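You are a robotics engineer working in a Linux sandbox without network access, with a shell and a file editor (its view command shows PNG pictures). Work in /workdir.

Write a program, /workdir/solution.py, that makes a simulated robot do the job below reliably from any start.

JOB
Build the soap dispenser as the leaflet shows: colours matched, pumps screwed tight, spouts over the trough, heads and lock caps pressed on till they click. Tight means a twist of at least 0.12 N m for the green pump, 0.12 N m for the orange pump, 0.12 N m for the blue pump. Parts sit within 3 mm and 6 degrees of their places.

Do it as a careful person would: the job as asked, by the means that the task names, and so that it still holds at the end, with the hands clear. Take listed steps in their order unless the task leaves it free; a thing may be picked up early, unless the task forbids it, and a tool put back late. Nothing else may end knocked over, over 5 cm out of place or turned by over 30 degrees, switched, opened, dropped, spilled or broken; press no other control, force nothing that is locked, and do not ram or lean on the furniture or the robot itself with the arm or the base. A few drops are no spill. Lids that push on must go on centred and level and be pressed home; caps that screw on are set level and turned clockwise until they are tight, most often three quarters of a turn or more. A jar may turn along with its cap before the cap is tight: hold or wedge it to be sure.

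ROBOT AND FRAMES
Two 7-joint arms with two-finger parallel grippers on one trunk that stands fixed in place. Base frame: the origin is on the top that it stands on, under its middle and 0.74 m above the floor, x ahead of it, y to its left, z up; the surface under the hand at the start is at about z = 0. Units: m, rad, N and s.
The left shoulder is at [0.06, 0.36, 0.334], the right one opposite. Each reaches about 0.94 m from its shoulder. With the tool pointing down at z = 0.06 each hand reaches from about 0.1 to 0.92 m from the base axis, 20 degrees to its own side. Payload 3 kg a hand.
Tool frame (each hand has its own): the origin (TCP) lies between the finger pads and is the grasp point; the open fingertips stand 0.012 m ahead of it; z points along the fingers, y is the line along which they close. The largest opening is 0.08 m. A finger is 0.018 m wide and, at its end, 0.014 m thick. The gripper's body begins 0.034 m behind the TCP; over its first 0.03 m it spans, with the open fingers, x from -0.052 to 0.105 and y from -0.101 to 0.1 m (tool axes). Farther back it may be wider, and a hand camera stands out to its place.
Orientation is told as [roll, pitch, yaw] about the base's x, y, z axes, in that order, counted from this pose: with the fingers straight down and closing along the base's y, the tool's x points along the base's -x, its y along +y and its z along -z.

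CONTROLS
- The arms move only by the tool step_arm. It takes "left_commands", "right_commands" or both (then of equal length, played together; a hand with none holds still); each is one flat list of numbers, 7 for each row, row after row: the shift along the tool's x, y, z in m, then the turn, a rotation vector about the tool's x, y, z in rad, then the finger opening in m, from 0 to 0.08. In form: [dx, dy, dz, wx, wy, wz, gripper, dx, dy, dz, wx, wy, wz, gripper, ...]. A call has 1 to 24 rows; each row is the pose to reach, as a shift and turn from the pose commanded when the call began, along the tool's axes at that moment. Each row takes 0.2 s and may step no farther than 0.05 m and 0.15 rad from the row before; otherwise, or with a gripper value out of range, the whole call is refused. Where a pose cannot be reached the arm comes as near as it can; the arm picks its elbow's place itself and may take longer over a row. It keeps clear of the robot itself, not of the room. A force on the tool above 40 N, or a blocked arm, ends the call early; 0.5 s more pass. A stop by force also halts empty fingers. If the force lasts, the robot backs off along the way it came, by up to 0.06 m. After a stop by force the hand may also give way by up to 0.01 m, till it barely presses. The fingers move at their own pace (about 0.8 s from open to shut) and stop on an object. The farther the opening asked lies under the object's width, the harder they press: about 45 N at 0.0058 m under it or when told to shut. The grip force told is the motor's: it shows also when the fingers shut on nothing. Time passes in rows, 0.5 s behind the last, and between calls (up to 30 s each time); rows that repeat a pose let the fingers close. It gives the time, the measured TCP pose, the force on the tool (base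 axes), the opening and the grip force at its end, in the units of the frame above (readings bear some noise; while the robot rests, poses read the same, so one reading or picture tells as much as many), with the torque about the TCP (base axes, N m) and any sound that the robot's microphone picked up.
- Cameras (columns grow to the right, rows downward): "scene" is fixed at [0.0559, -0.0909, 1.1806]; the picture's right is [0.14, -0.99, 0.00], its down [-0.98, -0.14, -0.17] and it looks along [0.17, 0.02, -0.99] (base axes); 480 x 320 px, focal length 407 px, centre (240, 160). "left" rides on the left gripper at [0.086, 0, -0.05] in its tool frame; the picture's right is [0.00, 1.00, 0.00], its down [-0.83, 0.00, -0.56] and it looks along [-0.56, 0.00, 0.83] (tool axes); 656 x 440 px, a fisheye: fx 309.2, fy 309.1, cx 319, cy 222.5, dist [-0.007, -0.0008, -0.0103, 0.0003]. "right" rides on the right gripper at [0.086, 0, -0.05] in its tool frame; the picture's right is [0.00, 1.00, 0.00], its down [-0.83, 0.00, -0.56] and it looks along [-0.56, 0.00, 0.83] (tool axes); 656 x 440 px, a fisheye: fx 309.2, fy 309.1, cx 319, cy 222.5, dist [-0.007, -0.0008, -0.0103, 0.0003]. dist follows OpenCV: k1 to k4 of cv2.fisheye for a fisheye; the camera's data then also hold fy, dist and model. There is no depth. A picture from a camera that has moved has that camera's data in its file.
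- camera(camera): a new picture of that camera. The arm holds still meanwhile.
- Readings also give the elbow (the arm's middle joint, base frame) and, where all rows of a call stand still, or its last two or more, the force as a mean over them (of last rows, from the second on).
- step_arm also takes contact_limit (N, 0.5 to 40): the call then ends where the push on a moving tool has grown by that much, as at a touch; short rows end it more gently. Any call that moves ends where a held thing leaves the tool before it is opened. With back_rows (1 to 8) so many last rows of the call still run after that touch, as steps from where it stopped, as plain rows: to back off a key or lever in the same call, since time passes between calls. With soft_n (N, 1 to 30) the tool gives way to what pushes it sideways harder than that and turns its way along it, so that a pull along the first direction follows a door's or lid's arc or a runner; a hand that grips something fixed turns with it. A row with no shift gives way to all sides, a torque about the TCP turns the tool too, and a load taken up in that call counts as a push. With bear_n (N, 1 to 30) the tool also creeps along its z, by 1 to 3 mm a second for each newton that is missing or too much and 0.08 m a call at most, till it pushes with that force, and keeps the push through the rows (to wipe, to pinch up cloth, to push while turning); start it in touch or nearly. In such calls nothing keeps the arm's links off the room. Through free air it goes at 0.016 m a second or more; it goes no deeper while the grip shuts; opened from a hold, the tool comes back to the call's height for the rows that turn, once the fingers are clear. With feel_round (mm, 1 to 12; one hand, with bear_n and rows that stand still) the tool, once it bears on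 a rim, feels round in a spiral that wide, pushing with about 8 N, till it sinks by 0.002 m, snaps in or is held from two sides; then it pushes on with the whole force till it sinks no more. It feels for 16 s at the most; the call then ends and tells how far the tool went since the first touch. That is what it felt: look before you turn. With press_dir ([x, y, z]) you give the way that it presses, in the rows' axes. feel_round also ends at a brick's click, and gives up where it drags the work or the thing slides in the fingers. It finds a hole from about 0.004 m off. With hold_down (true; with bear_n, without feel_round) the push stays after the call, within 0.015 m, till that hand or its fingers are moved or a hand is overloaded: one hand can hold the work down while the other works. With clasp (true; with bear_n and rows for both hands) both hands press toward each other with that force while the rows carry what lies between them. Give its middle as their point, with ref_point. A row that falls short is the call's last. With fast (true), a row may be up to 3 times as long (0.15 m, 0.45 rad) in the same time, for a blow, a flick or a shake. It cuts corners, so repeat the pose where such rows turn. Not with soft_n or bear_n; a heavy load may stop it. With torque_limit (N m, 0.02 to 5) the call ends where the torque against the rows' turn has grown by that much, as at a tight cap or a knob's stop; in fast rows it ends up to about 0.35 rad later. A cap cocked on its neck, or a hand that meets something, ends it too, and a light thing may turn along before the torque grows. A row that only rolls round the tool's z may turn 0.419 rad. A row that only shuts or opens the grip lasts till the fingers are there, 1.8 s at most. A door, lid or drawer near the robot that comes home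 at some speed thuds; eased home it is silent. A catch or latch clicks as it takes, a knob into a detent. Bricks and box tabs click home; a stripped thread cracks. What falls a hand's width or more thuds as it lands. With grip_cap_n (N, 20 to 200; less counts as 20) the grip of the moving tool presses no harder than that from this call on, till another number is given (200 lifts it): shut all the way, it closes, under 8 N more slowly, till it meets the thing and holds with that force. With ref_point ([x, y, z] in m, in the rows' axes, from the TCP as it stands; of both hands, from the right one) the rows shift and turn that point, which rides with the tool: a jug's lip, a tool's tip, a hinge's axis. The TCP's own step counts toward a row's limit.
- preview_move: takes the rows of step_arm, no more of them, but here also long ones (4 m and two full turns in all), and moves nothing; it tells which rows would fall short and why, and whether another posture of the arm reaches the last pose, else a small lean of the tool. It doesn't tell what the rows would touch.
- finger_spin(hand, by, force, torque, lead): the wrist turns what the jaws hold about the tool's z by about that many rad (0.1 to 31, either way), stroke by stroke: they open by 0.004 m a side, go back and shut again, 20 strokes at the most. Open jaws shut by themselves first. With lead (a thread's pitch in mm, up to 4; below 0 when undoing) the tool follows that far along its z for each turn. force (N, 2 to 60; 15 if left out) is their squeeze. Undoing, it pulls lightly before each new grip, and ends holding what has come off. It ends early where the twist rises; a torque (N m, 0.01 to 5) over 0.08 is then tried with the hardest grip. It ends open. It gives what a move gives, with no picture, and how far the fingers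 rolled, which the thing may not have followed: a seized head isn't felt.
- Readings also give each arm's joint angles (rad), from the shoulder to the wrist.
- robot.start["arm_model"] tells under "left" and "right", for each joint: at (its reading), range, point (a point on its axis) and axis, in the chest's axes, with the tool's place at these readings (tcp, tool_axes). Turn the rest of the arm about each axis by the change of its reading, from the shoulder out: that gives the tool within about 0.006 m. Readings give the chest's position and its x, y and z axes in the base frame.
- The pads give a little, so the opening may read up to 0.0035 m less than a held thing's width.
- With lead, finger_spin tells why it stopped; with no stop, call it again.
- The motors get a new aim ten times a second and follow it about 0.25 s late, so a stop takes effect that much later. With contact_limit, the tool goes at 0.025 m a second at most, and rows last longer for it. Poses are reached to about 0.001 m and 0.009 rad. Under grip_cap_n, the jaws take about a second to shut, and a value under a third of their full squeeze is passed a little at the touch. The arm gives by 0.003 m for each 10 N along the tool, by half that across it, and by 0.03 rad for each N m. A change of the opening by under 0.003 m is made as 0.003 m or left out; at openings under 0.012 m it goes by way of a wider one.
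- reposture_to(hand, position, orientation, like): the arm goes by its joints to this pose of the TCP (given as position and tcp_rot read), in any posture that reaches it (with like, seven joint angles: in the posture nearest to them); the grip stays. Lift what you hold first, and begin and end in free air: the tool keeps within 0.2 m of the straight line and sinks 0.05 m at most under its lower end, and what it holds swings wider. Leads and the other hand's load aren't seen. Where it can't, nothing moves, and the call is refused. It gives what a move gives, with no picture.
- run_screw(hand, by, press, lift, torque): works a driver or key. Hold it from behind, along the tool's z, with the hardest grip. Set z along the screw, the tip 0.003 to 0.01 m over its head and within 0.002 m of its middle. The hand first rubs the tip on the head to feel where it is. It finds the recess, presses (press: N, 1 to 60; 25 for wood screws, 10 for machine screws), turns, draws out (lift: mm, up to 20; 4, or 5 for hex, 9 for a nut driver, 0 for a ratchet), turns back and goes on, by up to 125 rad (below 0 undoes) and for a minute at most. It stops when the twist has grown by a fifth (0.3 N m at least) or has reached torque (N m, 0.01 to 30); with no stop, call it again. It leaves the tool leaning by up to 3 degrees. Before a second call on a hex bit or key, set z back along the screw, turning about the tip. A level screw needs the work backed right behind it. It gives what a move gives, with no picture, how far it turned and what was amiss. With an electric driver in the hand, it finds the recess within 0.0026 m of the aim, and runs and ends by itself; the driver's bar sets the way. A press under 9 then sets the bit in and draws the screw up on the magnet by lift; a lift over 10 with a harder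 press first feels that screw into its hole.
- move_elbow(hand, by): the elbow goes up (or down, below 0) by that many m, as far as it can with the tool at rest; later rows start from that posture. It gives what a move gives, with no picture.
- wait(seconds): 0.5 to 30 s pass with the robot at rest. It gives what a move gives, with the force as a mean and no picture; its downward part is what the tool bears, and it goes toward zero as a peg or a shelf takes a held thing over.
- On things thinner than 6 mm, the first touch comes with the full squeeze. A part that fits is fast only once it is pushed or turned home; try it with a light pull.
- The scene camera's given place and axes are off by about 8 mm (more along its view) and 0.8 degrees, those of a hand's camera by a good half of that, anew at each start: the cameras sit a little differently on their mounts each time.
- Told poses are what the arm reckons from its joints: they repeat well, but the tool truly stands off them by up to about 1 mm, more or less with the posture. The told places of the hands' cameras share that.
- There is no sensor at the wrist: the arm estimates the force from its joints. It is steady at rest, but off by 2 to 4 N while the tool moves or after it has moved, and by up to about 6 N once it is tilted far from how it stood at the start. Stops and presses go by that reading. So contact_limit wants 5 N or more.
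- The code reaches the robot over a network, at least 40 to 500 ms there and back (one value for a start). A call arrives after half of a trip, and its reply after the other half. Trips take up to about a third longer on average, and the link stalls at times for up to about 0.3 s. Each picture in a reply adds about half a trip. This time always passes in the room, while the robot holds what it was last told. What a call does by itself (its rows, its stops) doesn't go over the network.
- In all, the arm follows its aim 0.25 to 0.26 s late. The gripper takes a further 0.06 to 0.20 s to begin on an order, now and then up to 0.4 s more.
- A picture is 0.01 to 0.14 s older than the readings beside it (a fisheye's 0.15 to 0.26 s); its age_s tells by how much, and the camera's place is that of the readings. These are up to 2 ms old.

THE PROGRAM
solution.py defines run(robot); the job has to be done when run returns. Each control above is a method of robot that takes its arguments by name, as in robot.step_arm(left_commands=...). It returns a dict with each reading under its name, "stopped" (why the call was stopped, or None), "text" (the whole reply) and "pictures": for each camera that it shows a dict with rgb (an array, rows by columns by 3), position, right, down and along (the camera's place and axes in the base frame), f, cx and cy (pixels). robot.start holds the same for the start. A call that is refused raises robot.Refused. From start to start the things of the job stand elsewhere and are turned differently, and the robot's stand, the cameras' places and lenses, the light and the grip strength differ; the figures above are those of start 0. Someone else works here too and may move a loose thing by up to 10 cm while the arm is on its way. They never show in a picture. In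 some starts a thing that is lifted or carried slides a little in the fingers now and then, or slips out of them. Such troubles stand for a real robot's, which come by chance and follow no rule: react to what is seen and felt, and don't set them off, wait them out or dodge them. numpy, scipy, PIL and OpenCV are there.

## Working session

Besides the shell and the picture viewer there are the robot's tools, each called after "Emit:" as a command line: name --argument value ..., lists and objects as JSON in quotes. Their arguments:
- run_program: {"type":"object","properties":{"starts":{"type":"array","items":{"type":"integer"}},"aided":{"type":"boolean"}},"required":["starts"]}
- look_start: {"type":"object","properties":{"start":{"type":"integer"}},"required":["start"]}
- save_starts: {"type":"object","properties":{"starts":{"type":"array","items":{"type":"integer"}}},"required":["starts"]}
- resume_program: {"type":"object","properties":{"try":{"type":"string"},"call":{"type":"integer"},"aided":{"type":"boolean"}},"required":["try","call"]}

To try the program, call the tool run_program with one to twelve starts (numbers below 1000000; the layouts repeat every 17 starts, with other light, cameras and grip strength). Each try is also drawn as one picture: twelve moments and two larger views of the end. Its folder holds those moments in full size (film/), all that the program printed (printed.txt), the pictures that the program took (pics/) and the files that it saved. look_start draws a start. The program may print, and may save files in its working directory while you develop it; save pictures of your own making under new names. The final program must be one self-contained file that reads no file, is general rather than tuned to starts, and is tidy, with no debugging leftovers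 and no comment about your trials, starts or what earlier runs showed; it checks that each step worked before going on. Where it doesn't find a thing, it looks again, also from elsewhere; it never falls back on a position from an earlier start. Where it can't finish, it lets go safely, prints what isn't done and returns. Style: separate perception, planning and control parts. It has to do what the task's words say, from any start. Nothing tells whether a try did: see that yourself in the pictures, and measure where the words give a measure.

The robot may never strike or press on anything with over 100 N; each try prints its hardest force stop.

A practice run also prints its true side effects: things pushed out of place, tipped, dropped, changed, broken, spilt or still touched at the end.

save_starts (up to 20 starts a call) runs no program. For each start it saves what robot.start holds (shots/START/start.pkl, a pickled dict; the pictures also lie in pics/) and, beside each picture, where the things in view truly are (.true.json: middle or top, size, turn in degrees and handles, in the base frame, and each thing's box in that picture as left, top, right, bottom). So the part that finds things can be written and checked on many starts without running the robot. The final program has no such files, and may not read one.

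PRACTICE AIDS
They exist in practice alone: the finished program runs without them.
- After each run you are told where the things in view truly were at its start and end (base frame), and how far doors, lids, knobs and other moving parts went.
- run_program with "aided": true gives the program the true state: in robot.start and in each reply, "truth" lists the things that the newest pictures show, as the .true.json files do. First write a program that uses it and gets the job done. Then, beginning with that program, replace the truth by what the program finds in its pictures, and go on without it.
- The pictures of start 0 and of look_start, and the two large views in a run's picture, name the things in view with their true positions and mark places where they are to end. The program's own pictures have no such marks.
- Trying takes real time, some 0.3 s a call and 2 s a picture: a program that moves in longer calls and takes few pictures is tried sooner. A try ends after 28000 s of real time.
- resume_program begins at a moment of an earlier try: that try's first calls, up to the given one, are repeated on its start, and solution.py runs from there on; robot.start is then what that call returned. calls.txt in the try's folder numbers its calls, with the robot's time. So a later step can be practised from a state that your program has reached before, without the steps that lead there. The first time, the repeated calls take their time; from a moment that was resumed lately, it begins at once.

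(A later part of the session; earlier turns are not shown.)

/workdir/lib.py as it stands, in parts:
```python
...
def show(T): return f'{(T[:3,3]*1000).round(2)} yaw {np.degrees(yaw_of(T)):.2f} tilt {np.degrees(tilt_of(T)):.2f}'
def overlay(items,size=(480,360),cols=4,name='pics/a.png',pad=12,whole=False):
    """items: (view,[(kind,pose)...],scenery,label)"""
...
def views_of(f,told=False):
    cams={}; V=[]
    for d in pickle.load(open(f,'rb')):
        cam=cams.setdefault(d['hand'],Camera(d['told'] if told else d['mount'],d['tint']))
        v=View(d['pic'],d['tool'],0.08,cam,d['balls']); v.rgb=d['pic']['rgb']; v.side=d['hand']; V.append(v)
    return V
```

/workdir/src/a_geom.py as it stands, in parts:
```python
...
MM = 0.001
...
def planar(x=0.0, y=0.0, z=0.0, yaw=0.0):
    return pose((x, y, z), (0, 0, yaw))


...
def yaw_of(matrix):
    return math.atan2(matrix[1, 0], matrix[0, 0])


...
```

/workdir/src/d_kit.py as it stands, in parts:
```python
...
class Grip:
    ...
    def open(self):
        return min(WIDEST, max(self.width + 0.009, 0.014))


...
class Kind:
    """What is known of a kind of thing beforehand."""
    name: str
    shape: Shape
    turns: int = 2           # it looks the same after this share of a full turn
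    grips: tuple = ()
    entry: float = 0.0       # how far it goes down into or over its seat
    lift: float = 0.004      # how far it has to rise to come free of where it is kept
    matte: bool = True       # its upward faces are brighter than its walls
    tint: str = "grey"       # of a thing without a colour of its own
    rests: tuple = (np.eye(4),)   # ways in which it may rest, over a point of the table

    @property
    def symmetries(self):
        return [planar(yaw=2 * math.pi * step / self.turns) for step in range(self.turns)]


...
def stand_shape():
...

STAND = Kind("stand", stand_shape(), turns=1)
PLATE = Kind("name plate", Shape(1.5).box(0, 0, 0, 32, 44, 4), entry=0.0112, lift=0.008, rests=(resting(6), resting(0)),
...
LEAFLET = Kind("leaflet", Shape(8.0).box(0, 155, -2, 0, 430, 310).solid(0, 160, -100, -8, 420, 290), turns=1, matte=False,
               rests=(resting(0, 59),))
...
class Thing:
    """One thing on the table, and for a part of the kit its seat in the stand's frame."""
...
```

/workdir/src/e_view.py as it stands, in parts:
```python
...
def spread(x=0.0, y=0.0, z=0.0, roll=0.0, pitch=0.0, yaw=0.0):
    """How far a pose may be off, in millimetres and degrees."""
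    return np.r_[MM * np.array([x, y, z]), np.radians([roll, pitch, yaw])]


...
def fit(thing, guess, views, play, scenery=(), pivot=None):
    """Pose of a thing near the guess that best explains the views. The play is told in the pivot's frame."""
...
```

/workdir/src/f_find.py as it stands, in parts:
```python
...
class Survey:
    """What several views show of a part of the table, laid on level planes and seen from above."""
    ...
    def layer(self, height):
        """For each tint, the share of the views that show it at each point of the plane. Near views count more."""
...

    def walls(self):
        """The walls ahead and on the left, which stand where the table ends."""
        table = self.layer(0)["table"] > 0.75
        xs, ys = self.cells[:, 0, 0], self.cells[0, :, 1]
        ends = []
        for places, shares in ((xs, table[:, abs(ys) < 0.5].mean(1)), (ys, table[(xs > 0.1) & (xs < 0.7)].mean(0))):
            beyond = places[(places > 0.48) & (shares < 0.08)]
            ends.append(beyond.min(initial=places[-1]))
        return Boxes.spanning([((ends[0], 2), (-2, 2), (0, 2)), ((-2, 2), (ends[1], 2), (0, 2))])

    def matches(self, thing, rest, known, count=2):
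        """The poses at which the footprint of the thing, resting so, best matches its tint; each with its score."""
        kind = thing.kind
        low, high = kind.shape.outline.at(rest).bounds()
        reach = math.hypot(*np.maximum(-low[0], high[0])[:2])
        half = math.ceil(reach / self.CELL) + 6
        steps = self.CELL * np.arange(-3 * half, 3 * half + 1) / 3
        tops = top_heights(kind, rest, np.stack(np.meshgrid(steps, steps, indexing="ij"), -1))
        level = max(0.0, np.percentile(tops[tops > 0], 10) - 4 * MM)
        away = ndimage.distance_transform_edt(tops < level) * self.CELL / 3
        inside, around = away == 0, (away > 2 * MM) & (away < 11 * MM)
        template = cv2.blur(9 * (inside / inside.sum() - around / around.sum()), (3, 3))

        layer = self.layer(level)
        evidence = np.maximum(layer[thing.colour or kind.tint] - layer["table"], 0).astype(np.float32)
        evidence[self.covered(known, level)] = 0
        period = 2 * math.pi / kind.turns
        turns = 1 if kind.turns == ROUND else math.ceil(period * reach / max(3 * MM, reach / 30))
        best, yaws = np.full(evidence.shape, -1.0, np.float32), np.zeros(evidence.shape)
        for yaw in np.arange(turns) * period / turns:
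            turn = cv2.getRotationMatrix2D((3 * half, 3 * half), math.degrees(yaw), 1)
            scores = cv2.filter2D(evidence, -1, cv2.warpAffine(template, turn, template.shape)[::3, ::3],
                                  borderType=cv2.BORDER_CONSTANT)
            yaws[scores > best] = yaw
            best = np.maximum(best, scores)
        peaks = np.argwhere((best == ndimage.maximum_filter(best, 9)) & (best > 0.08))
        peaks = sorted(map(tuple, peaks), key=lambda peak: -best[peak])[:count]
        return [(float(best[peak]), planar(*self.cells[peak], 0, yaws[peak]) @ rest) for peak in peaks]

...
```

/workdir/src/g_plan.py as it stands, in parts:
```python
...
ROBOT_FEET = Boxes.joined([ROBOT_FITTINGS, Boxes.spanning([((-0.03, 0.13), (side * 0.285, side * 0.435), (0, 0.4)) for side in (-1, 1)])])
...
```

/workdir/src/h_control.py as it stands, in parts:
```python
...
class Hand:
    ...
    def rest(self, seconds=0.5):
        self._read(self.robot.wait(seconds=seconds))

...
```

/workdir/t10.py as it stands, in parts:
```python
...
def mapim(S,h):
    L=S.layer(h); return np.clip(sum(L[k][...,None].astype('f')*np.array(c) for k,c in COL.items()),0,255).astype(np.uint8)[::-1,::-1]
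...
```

```bash
cd /workdir && cat dev/e14.py; echo ------; cat dev/e9.py; echo ------; cat dev/e10.py; echo ------; cat dev/e12.py; echo -----; cat lib.py; cat lay.py; cat t5.py; cat t9.py; cat t10.py
```

```text
import pickle,time
np.set_printoptions(precision=3,suppress=True,linewidth=170)
def show(T): return f'{(T[:3,3]*1000).round(2)} rot {np.degrees(turn_of(T)).round(2)}'
PICS=[]
_vi=View.__init__
def _vi2(s,picture,*a): _vi(s,picture,*a); s.pic={k:picture[k] for k in('rgb','f','fy','cx','cy','dist')}; s.told=s.camera.mount
View.__init__=_vi2
def dump(name,views): pickle.dump([dict(pic=v.pic,tool=v.tool,told=v.told,mount=v.camera.mount,tint=v.camera.table_tint,balls=v.balls,hand=v.side) for v in views],open(name+'.pkl','wb'))
def look(H): v=H.look(); v.side=H.name; return v
STATIONS=((0.15,0.13),(0.45,0.12),(0.32,0.34),(0.5,0.55),(0.17,0.62))
def run(robot):
    w=World(); HS={h:Hand(robot,w,h) for h in HANDS}
    low=Boxes.spanning([((-2,2),(-2,2),(0,0.13)),((0.42,2),(-2,2),(0,0.28))])
    w.room=Boxes.joined([low,Boxes.spanning([((0.78,2),(-2,2),(0,2)),((-2,2),(max(0.5,HS['left'].pose[1,3]+0.13),2),(0,2))])])
    for H in HS.values(): H.move(raised(H.aim,0.1))
    for H in HS.values(): H.travel(PARK)
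    high=[]
    for H in HS.values():
        H.travel(PEER); own=[look(H)]; H.travel(PARK); own.append(look(H)); H.camera.table_tint=table_tint(own); high+=own
    dump('high',high)
    S=Survey(high); walls=S.walls(); w.room=Boxes.joined([low,walls]); print('walls',walls.bounds()[0][[0,1],[0,1]])
    sc,P=S.matches(Thing(STAND),np.eye(4),ROBOT_FEET)[0]; print('stand',sc,show(P)); mid=[]
    for H in HS.values():
        views=[]
        for pitch,away in((0,0.28),(DOWNWARD,0.28)):
            for q in vantages(w,H.name,[sight(P[:3,3]+(0,0,0.02),away,yaw,pitch,H.camera.mount) for yaw in np.radians(np.arange(-135,181,45))],4,H.boxes):
                H.travel(q); views.append(look(H))
        t=time.time(); R=[calibrate(w.stand,P@planar(yaw=a),views,[]) for a in(0,math.pi)]; f,M=max(R,key=lambda r:r[0].support)
        print(H.name,len(views),[round(r[0].support,2) for r in R],show(f.pose),'mount',show(inverse(H.camera.mount)@M),round(time.time()-t,1)); H.camera.mount=M; dump('cal_'+H.name,views)
        for x,y in STATIONS:
            for q in vantages(w,H.name,[sight((x,y*H.arm.side,0),0.42,yaw,DOWNWARD,M) for yaw in np.radians([0,90,180,-90])],1,H.boxes):
                H.travel(q); mid.append(look(H))
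        H.travel(PARK)
    dump('mid',mid); print('mid',len(mid))
------
def miss(H,tool,pts):
    return np.linalg.norm((apply(H.pose,pts)-apply(tool,pts))[:,:2],axis=1).max()
def steer(H,tool,pts,tol=0.0003):
    H.move(tool); out=[]
    for k in range(6):
        m=miss(H,tool,pts); out.append(round(m*1000,2))
        if m<tol: break
        D=tool@inverse(H.pose); D=blend(H.aim,D@H.aim,0.6); H.move(D)
    print('   steer',out)
def pick(w,HS,p,T):
    H=HS[T.hand]
    for o in HS.values():
        if o is not H and np.abs(w.postures[o.name]-PARK).max()>0.1: o.travel(PARK)
    H.travel(T.take.posture); H.open_to(0.08); v=H.look(); sc=w.besides(p)
    f=fit(p,T.take.place,[v],spread(2,2,0.5,0,0,1.5*(p.kind.turns<9)),sc); keep(v,f'pre {p}',[(p,f.pose)],sc)
    print('  pre',show(inverse(T.take.place)@f.pose),round(f.support,2),f.count)
    D=f.pose@inverse(T.take.place); tools=[D@t for t in T.take.tools]
    H.open_to(T.grip.open); H.move(tools[1]); ok=H.move(tools[0],contact_limit=8)
    H.opening=0; H.play([H.aim]); print('  grip',ok,H.width,H.force,show(inverse(tools[0])@H.pose))
    H.part=p; H.held=inverse(T.grip.tool); H.move(tools[1],step=0.01); H.move(tools[2]); print('  lifted',H.stopped,H.width,H.force)
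    return H
def measure(w,H,p,target,label):
    v=H.look(); sc=w.besides(p)
    f=fit(p,H.pose@H.held,[v],spread(1.0,0.4,0.5,0.3,0.7,0.3),sc,pivot=H.pose); D=f.pose@inverse(H.pose@H.held)
    print('  inhand',show(inverse(H.pose)@D@H.pose),round(f.support,2),f.count); p.pose=f.pose
    g=fit(target,target.pose,[v],spread(1,1,1,0.2,0.2,0.3*(target.kind.turns<9)),w.besides(target))
    print('  target',show(inverse(target.pose)@g.pose),round(g.support,2),g.count); keep(v,f'{label} {p}',[(p,f.pose),(target,g.pose)],w.besides(target,p))
    return inverse(H.pose)@f.pose,g.pose
def put(w,H,p,T,goal,target):
    H.travel(T.leave.posture); rel=inverse(target.pose)@T.leave.place
    held,tp=measure(w,H,p,target,'hover'); tool=tp@rel@inverse(held)
    H.move(raised(tool,p.kind.entry+0.012)); 
    held,tp=measure(w,H,p,target,'near'); tool=tp@rel@inverse(held); H.held=held
    lo,hi=p.kind.shape.outline.bounds(); pts=apply(held,[(lo[0,0],0,0),(hi[0,0],0,0)])
    steer(H,raised(tool,p.kind.entry+0.002),pts)
    ok=H.move(raised(H.aim,-p.kind.entry-0.005),step=0.004,contact_limit=8)
    print('  down',ok,show(inverse(tp@rel)@H.pose@held),H.force,H.torque,'|',H.text.split('\n')[0][:200])
    return tp@rel,tool
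def feel(H,goal,n=12):
    H.play([H.aim]*3,bear_n=n,feel_round=3,press_dir=floats(-H.aim[2,:3])); H.aim=H.pose
    print('  feel',show(inverse(goal)@H.pose@H.held),H.force,'|',H.text)
def release(w,H,p,T,place):
    H.open_to(T.grip.open); H.part=None; p.pose=place
    D=H.aim@inverse(T.leave.tools[0]); H.move(*[D@t for t in T.leave.tools[1:]])
def install(w,HS,p,goal=None,last=True):
    seat=goal is None; goal=w.stand.pose@p.seat if seat else goal
    T=transfer(w,p,p.pose,goal,p.kind.entry); print('==',p,T.hand,round(T.grip.cost,2))
    H=pick(w,HS,p,T); g,tool=put(w,H,p,T,goal,w.stand)
    if (H.pose@H.held)[2,3]-g[2,3]>0.002: feel(H,g)
    release(w,H,p,T,goal); p.seated=seat
    v=H.look(); f=fit(p,goal,[v],spread(1,1,1,1,1,1),w.besides(p)); keep(v,f'done {p}',[(p,f.pose)],w.besides(p)); print('  done',show(inverse(goal)@f.pose),round(f.support,2))
def begin(robot):
    w=stub_world(); HS={h:Hand(robot,w,h) for h in HANDS}
    for h,H in HS.items(): H.camera=CAL[h]
    return w,HS
def run(robot):
    w,HS=begin(robot)
    L=HS['left']; L.move(raised(L.aim,0.1))
    for H in HS.values(): H.travel(PARK)
    for p in w.parts[:4]: install(w,HS,p)
    install(w,HS,w.parts[7],goal=planar(0.40,0.16,0,1.6))
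    for p in w.parts[4:8]: install(w,HS,p)
    for H in HS.values(): H.travel(PARK)
------
def brief(H):
    keys=('clock','sound','stop','went','spin','turn','click','mean force','torque','fingers')
    return ' | '.join(l for l in H.text.split('\n') if not l.startswith(('left' if H.name=='right' else 'right','chest')) and not any(k in l for k in('joint','elbow','_position','tcp_rot','contact_force')))
def state(w,n):
    for p in w.parts[:n]: p.pose=w.stand.pose@p.seat; p.seated=True
def refit(w,H,label):
    v=H.look(); g=fit(w.stand,w.stand.pose,[v],spread(2,2,1,0.2,0.2,1),w.besides(w.stand)); print('  stand',show(g.pose),round(g.support,2),g.count)
    if g.count>60: w.move_stand(planar(*g.pose[:2,3],0,yaw_of(g.pose)))
    L=[]
    for p in w.parts[4:]:
        if p.seated:
            f=fit(p,p.pose,[v],spread(1,1,2,0.5,0.5,0.5*(p.kind.turns<9)),w.besides(p)); L.append((p,f.pose))
            print('    ',p,show(inverse(w.stand.pose@p.seat)@f.pose),round(f.support,2),f.count)
    keep(v,label,[(w.stand,g.pose)]+L,w.things)
def overview(w,H,label,yaws=(0,90,180,270)):
    S=Space(w,H.name,w.things); c=apply(w.stand.pose,(0,0,0.07)); best=[]
    for yaw in yaws:
        T=looking_at(c,0.22,np.radians(yaw)+yaw_of(w.stand.pose),0.45,H.camera.mount); k=S.course([T])
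        if k and S.gap(hand_boxes(0.08),[T])[0]>0.02: best.append((k[0],k[1][-1]))
    H.open_to(0.08); H.travel(min(best,key=lambda b:b[0])[1]); refit(w,H,label)
def hover(w,H,p,T,target):
    H.travel(T.leave.posture); rel=inverse(target.pose)@T.leave.place
    held,tp=measure(w,H,p,target,'hover'); tool=tp@rel@inverse(held); H.held=held
    return tp@rel,tool
def rel(H,g): return show(inverse(g)@H.pose@H.held)
def snap(w,HS,p,target):
    goal=w.stand.pose@p.seat; T=transfer(w,p,p.pose,goal,p.kind.entry); print('==',p,T.hand,round(T.grip.cost,2))
    H=pick(w,HS,p,T); g,tool=hover(w,H,p,T,target)
    steer(H,raised(tool,p.kind.entry+0.004),H.held[None,:3,3])
    ok=H.move(raised(H.aim,-p.kind.entry-0.008),step=0.004,contact_limit=6); print('  touch',ok,rel(H,g),brief(H))
    for n in (8,15,22,30):
        H.play([H.aim]*5,bear_n=n,press_dir=floats(-H.aim[2,:3])); print('  bear',n,rel(H,g),brief(H)); H.aim=H.pose
    release(w,H,p,T,g); p.seated=True; return H
def run(robot):
    w,HS=begin(robot); w.stand.pose=planar(0.285,-0.114,0,np.radians(-97)); state(w,8); R=HS['right']
    overview(w,R,'over')
    for p in w.parts[8:10]: H=snap(w,HS,p,w.parts[7])
    overview(w,H,'over')
    p=w.part(PUMP,'orange'); b=w.part(BOTTLE,'orange')
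    goal=w.stand.pose@p.seat; T=transfer(w,p,p.pose,goal,p.kind.entry); print('==',p,T.hand,round(T.grip.cost,2))
    H=pick(w,HS,p,T); g,tool=hover(w,H,p,T,b)
    steer(H,raised(tool,p.kind.entry+0.004),H.held[None,:3,3])
    H.move(raised(tool,0.03),step=0.01,contact_limit=6); print(brief(H)); held,tp=measure(w,H,p,b,'near')
    steer(H,raised(tool,0.02),H.held[None,:3,3])
    ok=H.move(raised(H.aim,-0.025),step=0.004,contact_limit=6); print('  touch',ok,rel(H,g),brief(H))
------
def tq(H): return f"yaw {np.degrees(yaw_of(H.pose@TOOL_DOWN)):.1f} z {H.pose[2,3]*1000:.1f} Tz {H.torque[2]:.2f} Fz {H.force[2]:.1f} w {H.width} {H.heard} {H.stopped or ''}"[:110]
_r=Hand._read
def _read2(s,r): _r(s,r); s.heard=r.get('heard','')
Hand._read=_read2
def screw(w,H,p):
    centre=p.pose@planar(z=0.016)@TOOL_DOWN
    centre=min([centre,centre@planar(yaw=math.pi)],key=lambda t:angle_between(t,H.aim))
    H.move(raised(centre,0.04)); H.open_to(0.04); half=0.9; sunk=0; lead=0.0032/2/math.pi
    for k in range(12):
        H.move(centre@planar(z=sunk,yaw=-half),contact_limit=8 if k==0 else 20); H.opening=0; H.play([H.aim]); a=tq(H)
        ok=H.play([centre@planar(z=sunk+lead*t,yaw=t-half) for t in np.linspace(0,2*half,13)[1:]],torque_limit=0.2); b=tq(H); H.open_to(0.04); print(k,a,'|',b,'|',tq(H)); sunk+=2*half*lead
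        if not ok: break
    H.move(raised(H.aim,0.04))
def run(robot):
    w,HS=begin(robot); w.stand.pose=planar(0.2851,-0.114,0,np.radians(-97.5)); state(w,10); H=HS['right']
    p=w.part(PUMP,'orange'); p.pose=raised(w.stand.pose@p.seat,0.001); p.seated=True
    p=w.part(PUMP,'green'); b=w.part(BOTTLE,'green')
    goal=w.stand.pose@p.seat; T=transfer(w,p,p.pose,goal,p.kind.entry); print('==',p,T.hand,round(T.grip.cost,2))
    H=pick(w,HS,p,T); g,tool=hover(w,H,p,T,b)
    H.move(raised(tool,p.kind.entry+0.004)); H.move(raised(tool,0.02),step=0.01,contact_limit=6)
    ok=H.move(raised(H.aim,-0.025),step=0.004,contact_limit=6); print('  touch',ok,rel(H,g))
    p.pose=raised(g,0.0075); H.open_to(0.04); H.part=None; H.move(raised(H.aim,0.04)); p.seated=True
    screw(w,H,p); p.pose=raised(g,0.001)
    overview(w,H,'over')
    for c in ('orange','green'):
        h=w.part(HEAD,c); h.seat=raised(h.seat,0.001); snap(w,HS,h,w.part(PUMP,c))
    overview(w,HS['right'],'over')
-----
import glob,pickle,time,sys,warnings
import numpy as np
for _f in sorted(glob.glob('/workdir/src/*.py')): exec(compile(open(_f).read(),_f,'exec'))
np.set_printoptions(precision=4,suppress=True,linewidth=170)
BASEBALLS=np.array([(0.06,y,z,0.08) for y in(-.36,.36) for z in(0.05,0.14,0.22,0.3)])
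def told(p):
    T=np.eye(4); T[:3,:3]=Rotation.from_matrix(np.c_[p['right'],p['down'],p['along']]).as_matrix(); T[:3,3]=p['position']; return T
def oldview(run,n,mount=None,opening=0.08):
    d=pickle.load(open(f'{run}/{n}.pkl','rb')); p=d['pic']; tool=np.eye(4); tool[:3,3],tool[:3,:3]=d['pose']
    M=np.eye(4); M[:3,:3]=np.c_[(0,1,0),(-0.8267,0,-0.5627),(-0.5627,0,0.8267)]; M[:3,:3]=Rotation.from_matrix(M[:3,:3]).as_matrix(); M[:3,3]=(0.086,0,-0.05)
    v=View(p,told(p)@inverse(M),opening,Camera(M,None) if mount is None else mount,BASEBALLS); v.rgb=p['rgb']
    if v.camera.table_tint is None: v.camera.table_tint=mode_tint(v)
    v.x=0; v.name=n; v.truth=d.get('truth'); return v
def show(T): return f'{(T[:3,3]*1000).round(2)} yaw {np.degrees(yaw_of(T)):.2f} tilt {np.degrees(tilt_of(T)):.2f}'
def overlay(items,size=(480,360),cols=4,name='pics/a.png',pad=12,whole=False):
    """items: (view,[(kind,pose)...],scenery,label)"""
    ims=[]
    for v,things,scen,label in items:
        uvs=[v.project(EdgeScan(k,P,v,scen,2).points) for k,P in things]; uv=np.vstack(uvs+[np.zeros((0,2))])
        if not len(uv) or whole: lo,hi=np.array([0,0.]),np.array([656,440.])
        else: lo,hi=uv.min(0)-pad,uv.max(0)+pad
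        sc=min(size[0]/(hi-lo)[0],size[1]/(hi-lo)[1]); c=(lo+hi)/2
        M=np.array([[-sc,0,size[0]/2+sc*c[0]],[0,-sc,size[1]/2+sc*c[1]]])
        im=cv2.warpAffine(v.rgb,M,size,flags=cv2.INTER_CUBIC); im=(255*(im/255.)**0.7).astype(np.uint8)
        for u,col in zip(uvs,itertools.cycle([(255,0,60),(255,255,0),(0,255,255)])):
            for q in u@M[:,:2].T+M[:,2]: cv2.circle(im,(int(q[0]*16),int(q[1]*16)),12,col,-1,cv2.LINE_AA,4)
        cv2.putText(im,label,(3,14),0,0.5,(255,255,0)); ims.append(im)
    cols=min(cols,len(ims))
    while len(ims)%cols: ims.append(ims[0]*0)
    cv2.imwrite(name,np.vstack([np.hstack(ims[i:i+cols]) for i in range(0,len(ims),cols)])[...,::-1])

def mode_tint(v):
    t=v.raw_tint[20:-20:3,100:-100:3].reshape(-1,2); c=np.median(t,0)
    for r in(0.1,0.06,0.04,0.03,0.03): c=t[np.linalg.norm(t-c,axis=1)<r].mean(0)
    return c

def views_of(f,told=False):
    cams={}; V=[]
    for d in pickle.load(open(f,'rb')):
        cam=cams.setdefault(d['hand'],Camera(d['told'] if told else d['mount'],d['tint']))
        v=View(d['pic'],d['tool'],0.08,cam,d['balls']); v.rgb=d['pic']['rgb']; v.side=d['hand']; V.append(v)
    return V
from lib import *
import json
from ortho import rundir
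KN={'dispenser stand':STAND,'square bottle':BOTTLE,'name plate':PLATE,'lock bar':BAR,'drip trough':TROUGH,'pump':PUMP,'pump head':HEAD,'lock cap':CAP}
def thing_of(t):
    n=t['name']; col=n.split()[0] if n.split()[0] in COLOURS else ''
    K=KN.get(n[len(col):].strip())
    if K is None: return None
    P=planar(*t['centre'],np.radians(t['yaw']))
    if K is HEAD: P=P@pose(turn=(np.radians(t['tilt']),0,0))@planar(0,0.0205,-0.01)
    elif K is PUMP: P[2,3]=0.09
    else: P[2,3]=t['foot_top_z'][0]
    return Thing(K,col,pose=P)
def layout(i):
    L=[]
    for f in glob.glob(f'{rundir(i)}/*.pkl'):
        L+=pickle.load(open(f,'rb')).get('truth') or []
    for f in glob.glob(f'shots/{i}/pics/*.true.json'): L+=json.load(open(f))['things']
    out={}
    for t in L:
        th=thing_of(t)
        if th: out[t['name']+(str(t['centre']) if th.kind is CAP else '')]=th
    return list(out.values())
if __name__=='__main__':
    Ls=[[(t.kind.name,t.colour,t.pose) for t in layout(i)] for i in range(17)]; pickle.dump(Ls,open('layouts.pkl','wb'))
    print([sum(k=='lock cap' for k,_,_ in L) for L in Ls],[len(L) for L in Ls])
from lib import *
exec(open('dev/stub0.py').read())
w=stub_world(); w.postures={h:PARK for h in HANDS}; print(ARMS['left'].tool(PARK))
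for p in w.parts:
    t=time.time(); goal=w.stand.pose@p.seat; T=transfer(w,p,p.pose,goal,p.kind.entry)
    if T:
        g=T.grip.tool; t1=time.time()-t; t=time.time()
        S=Space(w,T.hand,w.things); p1=S.path(T.take.posture,hand_boxes(0.08)); w.postures[T.hand]=T.take.posture
        S=Space(w,T.hand,w.besides(p)); p2=S.path(T.leave.posture,hand_boxes(T.grip.width,p,inverse(g))); w.postures[T.hand]=PARK
        print(p,T.hand,'gripcost',round(T.grip.cost,2),round(T.take.cost,2),round(T.leave.cost,2),T.take.posture.round(2),T.leave.posture.round(2),p1 and len(p1),p2 and len(p2),round(t1,1),round(time.time()-t,1))
    else: print(p,'NONE',time.time()-t)
    p.pose=goal; p.seated=True
from lib import *
from ortho import rundir
Ls=pickle.load(open('layouts.pkl','rb'))
for i in map(int,sys.argv[1:]):
    V=[]
    for h in HANDS:
        cam=None
        for k in range(3):
            v=oldview(rundir(i),f'{h}{k}',cam); cam=v.camera; V.append(v)
        cam.table_tint=table_tint(V[-3:])
    t=time.time(); S=Survey(V); W=S.walls().bounds()[0]
    b,P=S.find(Thing(LEAFLET),[],spread(8,8,4,1,2,1.5)); lf=Thing(LEAFLET,pose=P)
    b2,Q=S.find(Thing(STAND),[lf],spread(5,5,3,0,0,1.5)); T=[p for k,c,p in Ls[i] if k=='dispenser stand' or k=='stand'][0]
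    print(i,'walls',W[0,0].round(3),W[1,1].round(3),'leaflet',round(b,2),show(P),'stand',round(b2,2),show(inverse(T)@Q),round(time.time()-t,1))
from lib import *
from ortho import rundir
COL={'table':(0,70,0),'green':(0,255,0),'orange':(255,100,0),'blue':(0,80,255),'wood':(200,200,0),'grey':(255,255,255)}
def mapim(S,h):
    L=S.layer(h); return np.clip(sum(L[k][...,None].astype('f')*np.array(c) for k,c in COL.items()),0,255).astype(np.uint8)[::-1,::-1]
if __name__=='__main__':
  ims=[]
  for i in map(int,sys.argv[1:]):
    V=[]
    for h in HANDS:
        cam=None
        for k in range(3):
            v=oldview(rundir(i),f'{h}{k}',cam); cam=v.camera; V.append(v)
        cam.table_tint=table_tint(V[-3:])
    S=Survey(V); ims.append(np.hstack([mapim(S,0),mapim(S,0.024)]))
  cv2.imwrite('pics/a.png',np.vstack(ims)[...,::-1])
```

```bash
cd /workdir; ls; ls runs; ls runs/017_start1 runs/017_start1/pics; du -sh runs; df -h . | tail -1
```

```text
dev
dimfit.py
f1.py
f2.py
k0.py
lay.py
layouts.pkl
lib.py
m1.py
mk.sh
mo9.pkl
mont.py
ortho.py
pics
runs
shots
solution.py
src
start0
sv.py
t1.py
t10.py
t11.py
t12.py
t2.py
t3.py
t4.py
t5.py
t6.py
t7.py
t8.py
t9.py
tr.py
tri.py
002_start1
003_start0
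004_start0
005_start0
006_start1
006_start8
007_start0
007_start10
007_start11
007_start12
007_start13
007_start2
007_start3
007_start4
007_start5
007_start6
007_start7
007_start9
008_start14
008_start15
008_start16
009_start0
010_start1
011_start0
012_start0
013_start0
014_start0
015_start0
016_start0
017_start1
017_start3
018_start3
019_start2
runs/017_start1:
cal_left.pkl
cal_right.pkl
calls.txt
film
film.png
high.pkl
mid.pkl
pics
printed.txt
solution.py

runs/017_start1/pics:
000_left.json
000_left.png
000_right.json
000_right.png
000_scene.json
000_scene.png
009_left.json
009_left.png
012_left.json
012_left.png
016_right.json
016_right.png
019_right.json
019_right.png
027_left.json
027_left.png
030_left.json
030_left.png
034_left.json
034_left.png
039_left.json
039_left.png
043_left.json
043_left.png
046_left.json
046_left.png
057_right.json
057_right.png
062_right.json
062_right.png
066_right.json
066_right.png
073_right.json
073_right.png
077_right.json
077_right.png
080_right.json
080_right.png
084_right.json
084_right.png
087_right.json
087_right.png
549M	runs
/dev/vda        252G  2.0G   80G   3% /
```

```bash
cd /workdir && cat sv.py mont.py; python3 -c "
from lib import *
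V=views_of('runs/017_start1/high.pkl')
ims=[v.rgb for v in V]
s=cv2.imread('runs/017_start1/pics/000_scene.png')[...,::-1]
s=cv2.resize(s,(656,440))
cv2.imwrite('pics/a.png',np.vstack([np.hstack([ims[0],ims[1],s]),np.hstack([ims[2],ims[3],s*0])])[...,::-1])
"
```

```text
from lib import *
KINDS={k.name:k for k in globals().values() if isinstance(k,Kind)}
def load(f):
    d=pickle.load(open(f,'rb')); v=View(d['pic'],d['tool'],d['opening'],Camera(d['mount'],d['tint']),d.get('balls',BASEBALLS)); v.rgb=d['pic']['rgb']; v.label=d['label']
    v.things=[Thing(KINDS[k],c,pose=P) for k,c,P in d['things']]; v.scen=[Thing(KINDS[k],c,pose=P) for k,c,P in d['scen'] if k in KINDS]; return v
if __name__=='__main__':
    run=glob.glob(f'runs/{sys.argv[1]}*')[0]; mode=sys.argv[2]; pats=sys.argv[3:]; it=[]
    for f in sorted(glob.glob(run+'/v*.pkl')):
        lab=f[-7:-4]+' '+pickle.load(open(f,'rb'))['label']
        if any(p in lab for p in pats):
            v=load(f); it.append((v,[(t,t.pose) for t in (v.things if mode=='w' else v.things[:1])],v.scen+v.things,lab))
    overlay(it,(640,430) if mode=='w' else (380,300),3 if mode=='w' else 5,whole=mode=='w',pad=20)
import cv2,pickle,numpy as np,sys
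# usage: mont.py run cols scale crop names...
run=sys.argv[1]; cols=int(sys.argv[2]); sc=float(sys.argv[3]); crop=sys.argv[4]
ims=[]
for n in sys.argv[5:]:
    im=pickle.load(open(f'{run}/{n}.pkl','rb'))['pic']['rgb'][::-1,::-1]
    if crop!='-':
        w,h=map(int,crop.split('x')); cy,cx=217,336; im=im[max(0,cy-h//2):cy+h//2,cx-w//2:cx+w//2]
    im=cv2.resize(np.ascontiguousarray(im),None,fx=sc,fy=sc,interpolation=cv2.INTER_CUBIC)
    im=(255*(im/255.)**0.7).astype(np.uint8)
    cv2.putText(im,n,(5,20),0,0.6,(255,255,0),1)
    ims.append(im)
while len(ims)%cols: ims.append(ims[0]*0)
W=np.vstack([np.hstack(ims[i:i+cols]) for i in range(0,len(ims),cols)])
cv2.imwrite('pics/a.png',W[...,::-1]); print(W.shape)
```

View /workdir/pics/a.png

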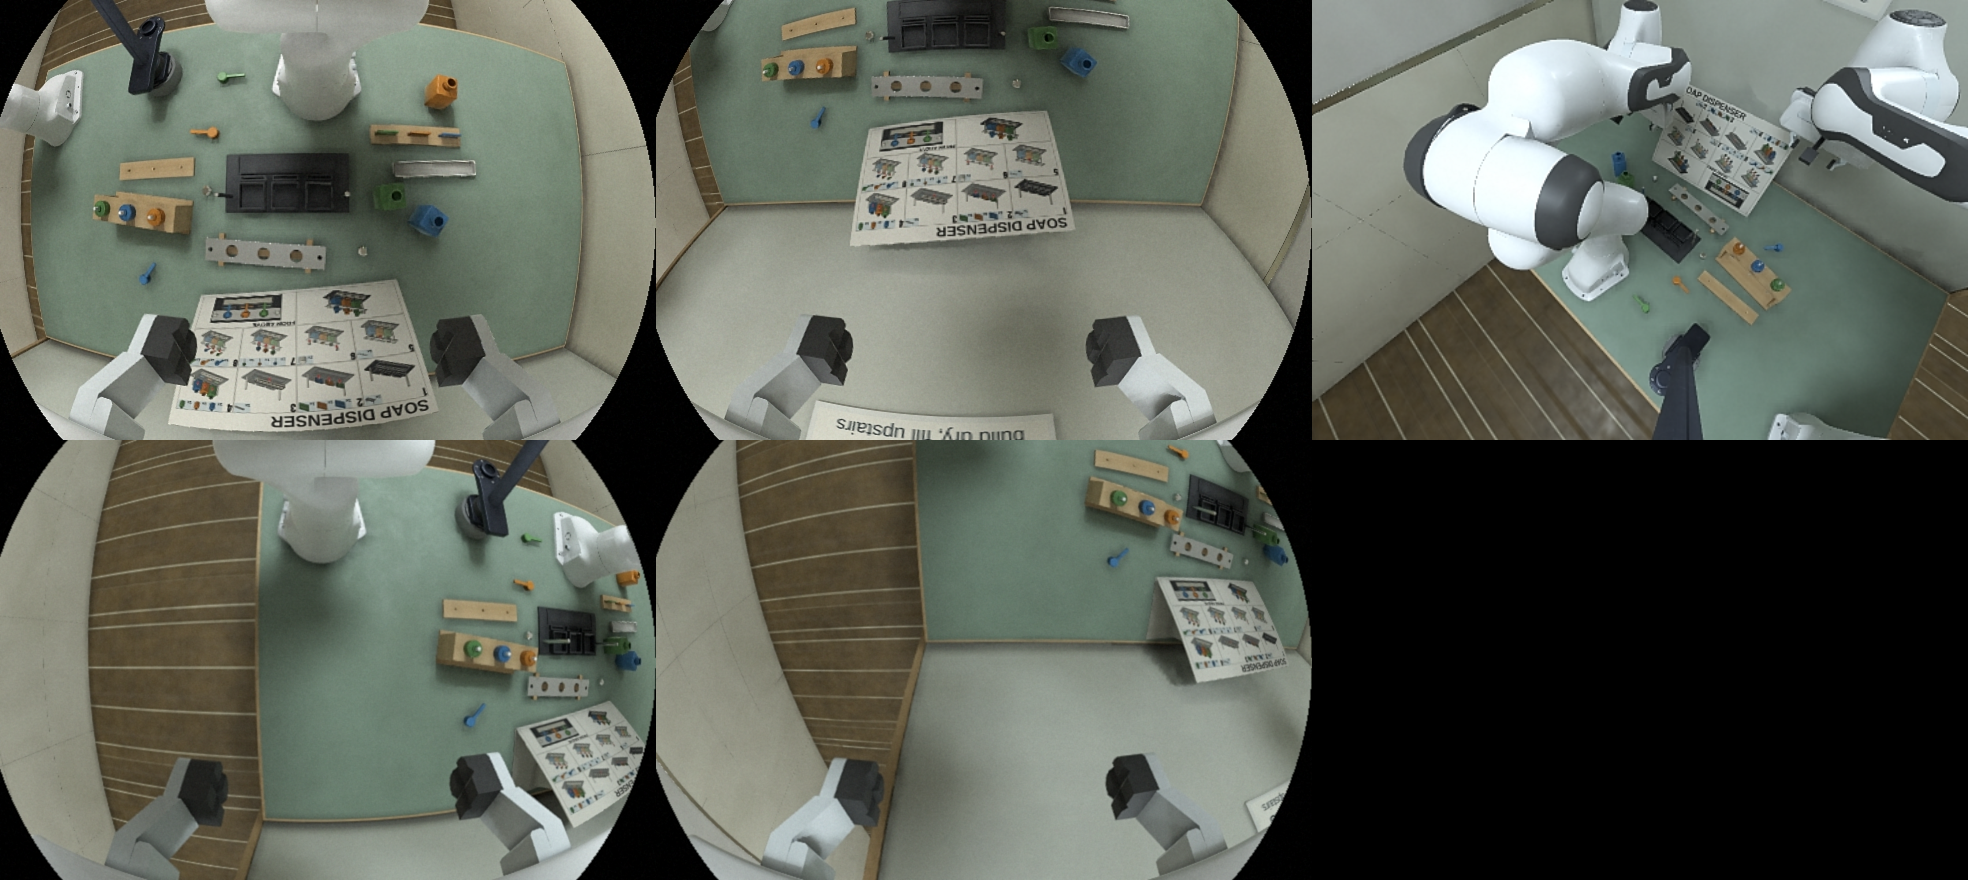

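```bash
cd /workdir && cat > t13.py <<'E'
from lib import *
from t10 import mapim
ims=[]
for r in ('017_start1','017_start3'):
    V=views_of(f'runs/{r}/high.pkl',True); t=time.time(); S=Survey(V)
    ims.append(np.hstack([mapim(S,0),mapim(S,0.09)]))
    for sc,P in S.matches(Thing(LEAFLET),LEAFLET.rests[0],ROBOT_FEET,3): print(r,sc,show(P))
    print(time.time()-t)
cv2.imwrite('pics/a.png',np.vstack(ims)[...,::-1])
E
python3 t13.py
```

```text
017_start1 0.42013242840766907 [690.  347.5   0. ] yaw 20.95 tilt 59.00
017_start1 0.41457390785217285 [595.  597.5   0. ] yaw -160.00 tilt 59.00
017_start1 0.4086885154247284 [ 632.5 -100.     0. ] yaw -95.24 tilt 59.00
4.597933530807495
017_start3 0.4223678410053253 [ 62.5 802.5   0. ] yaw 0.00 tilt 59.00
017_start3 0.4203560948371887 [ 607.5 -415.     0. ] yaw -91.43 tilt 59.00
017_start3 0.4166036546230316 [ 607.5 -482.5    0. ] yaw -91.43 tilt 59.00
4.278513193130493
```

View /workdir/pics/a.png

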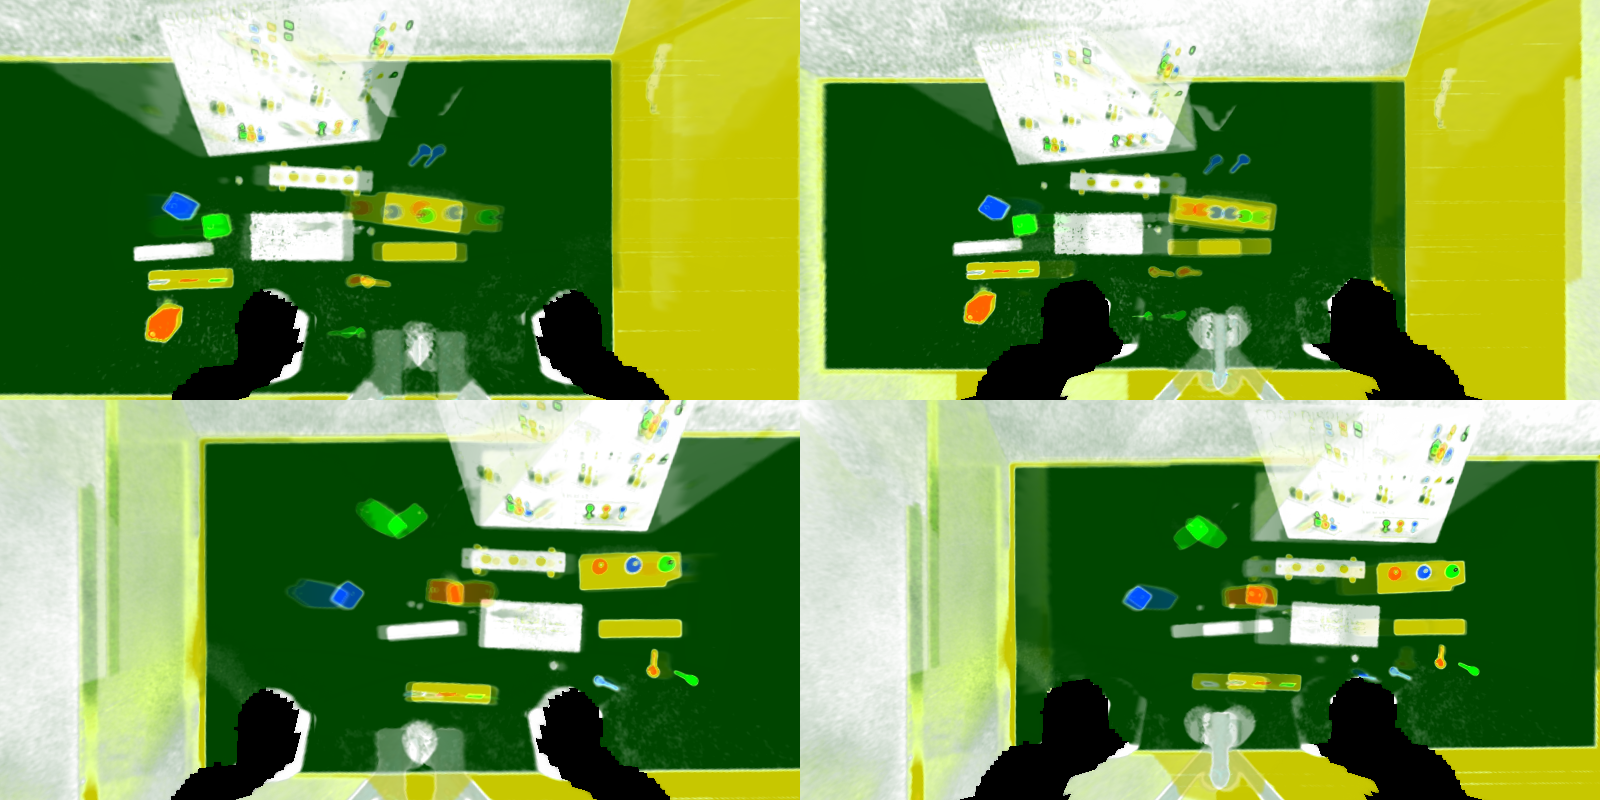

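```bash
cd /workdir && python3 - <<'E'
import re
s=open('src/f_find.py').read()
old=s[s.index('    def walls(self):'):s.index('    def matches(')]
new='''    def table(self):
        """Where the table ends: its least and its greatest x and y."""
        shown = self.layer(0)["table"] > 0.75
        xs, ys = self.cells[:, 0, 0], self.cells[0, :, 1]
        ends = []
        for places, shares in ((xs, shown[:, abs(ys) < 0.5].mean(1)), (ys, shown[(xs > 0.1) & (xs < 0.7)].mean(0))):
            beyond = places[(abs(places) > 0.4) & (shares < 0.08)]
            ends.append((beyond[beyond < 0].max(initial=places[0]), beyond[beyond > 0].min(initial=places[-1])))
        return np.transpose(ends)

'''
s=s.replace(old,new)
old=s[s.index('        level = max(0.0'):s.index('        template = ')]
new='''        level = kind.level * MM + rest[2, 3]
        inside = (tops > level - MM) & (tops < level + 40 * MM)
        away = ndimage.distance_transform_edt(~inside) * self.CELL / 3
        around = (away > 2 * MM) & (away < 11 * MM) & (tops < level)
'''
s=s.replace(old,new)
open('src/f_find.py','w').write(s)
s=open('src/d_kit.py').read()
s=s.replace('''    matte: bool = True ''','''    level: float = 0.0       # height in mm at which its outline from above is sought
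    matte: bool = True ''')
s=s.replace('STAND = Kind("stand", stand_shape(), turns=1)','STAND = Kind("stand", stand_shape(), turns=1, level=6)')
open('src/d_kit.py','w').write(s)
E
cat > t13.py <<'E'
from lib import *
from t10 import mapim
it=[]
for r in ('017_start1','017_start3'):
    V=views_of(f'runs/{r}/high.pkl',True); t=time.time(); S=Survey(V); lo,hi=S.table(); print(lo,hi)
    S=Survey(V,lo+0.01,hi-0.01); L=Thing(LEAFLET)
    for sc,P in S.matches(L,LEAFLET.rests[0],ROBOT_FEET,3):
        f=fit(L,P,V,spread(10,6,3,2,0.5,1.5),[],planar(*P[:3,3],yaw_of(P))); print(r,sc,show(P),'|',show(f.pose),f.support,f.count)
        if len(it)%4==0 and sc>0.5 and not any(r==x[3] for x in it): it+=[(v,[(L,f.pose)],[],r) for v in V]
    print(time.time()-t)
overlay(it,whole=True)
E
python3 t13.py
```

```text
[-0.15   -0.4825] [0.7    1.0475]
017_start1 0.8011801838874817 [477.5 327.5   0. ] yaw -83.81 tilt 59.00 | [476.57 328.21   1.65] yaw -84.36 tilt 62.76 0.6138933764135702 1238
017_start1 0.7955415844917297 [690. 395.   0.] yaw 89.52 tilt 59.00 | [695.43 394.31  -1.14] yaw 83.99 tilt 57.65 0.5135135135135135 333
017_start1 0.7570331692695618 [690.  352.5   0. ] yaw 89.52 tilt 59.00 | [692.21 370.14  -0.47] yaw 89.40 tilt 56.78 0.49158249158249157 297
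3.833594799041748
[-0.15 -0.95] [0.7475 0.5375]
017_start3 0.859502375125885 [ 527.5 -362.5    0. ] yaw -91.43 tilt 59.00 | [ 528.21 -360.47   -9.34] yaw -88.97 tilt 60.94 0.6754545454545454 1100
017_start3 0.824791431427002 [ 737.5 -427.5    0. ] yaw 89.52 tilt 59.00 | [ 739.57 -423.66   -0.11] yaw 91.56 tilt 59.52 0.4675925925925926 216
017_start3 0.7540487051010132 [ 737.5 -397.5    0. ] yaw 89.52 tilt 59.00 | [ 735.74 -402.     -1.65] yaw 88.47 tilt 55.52 0.5857142857142857 210
3.2802040576934814
```

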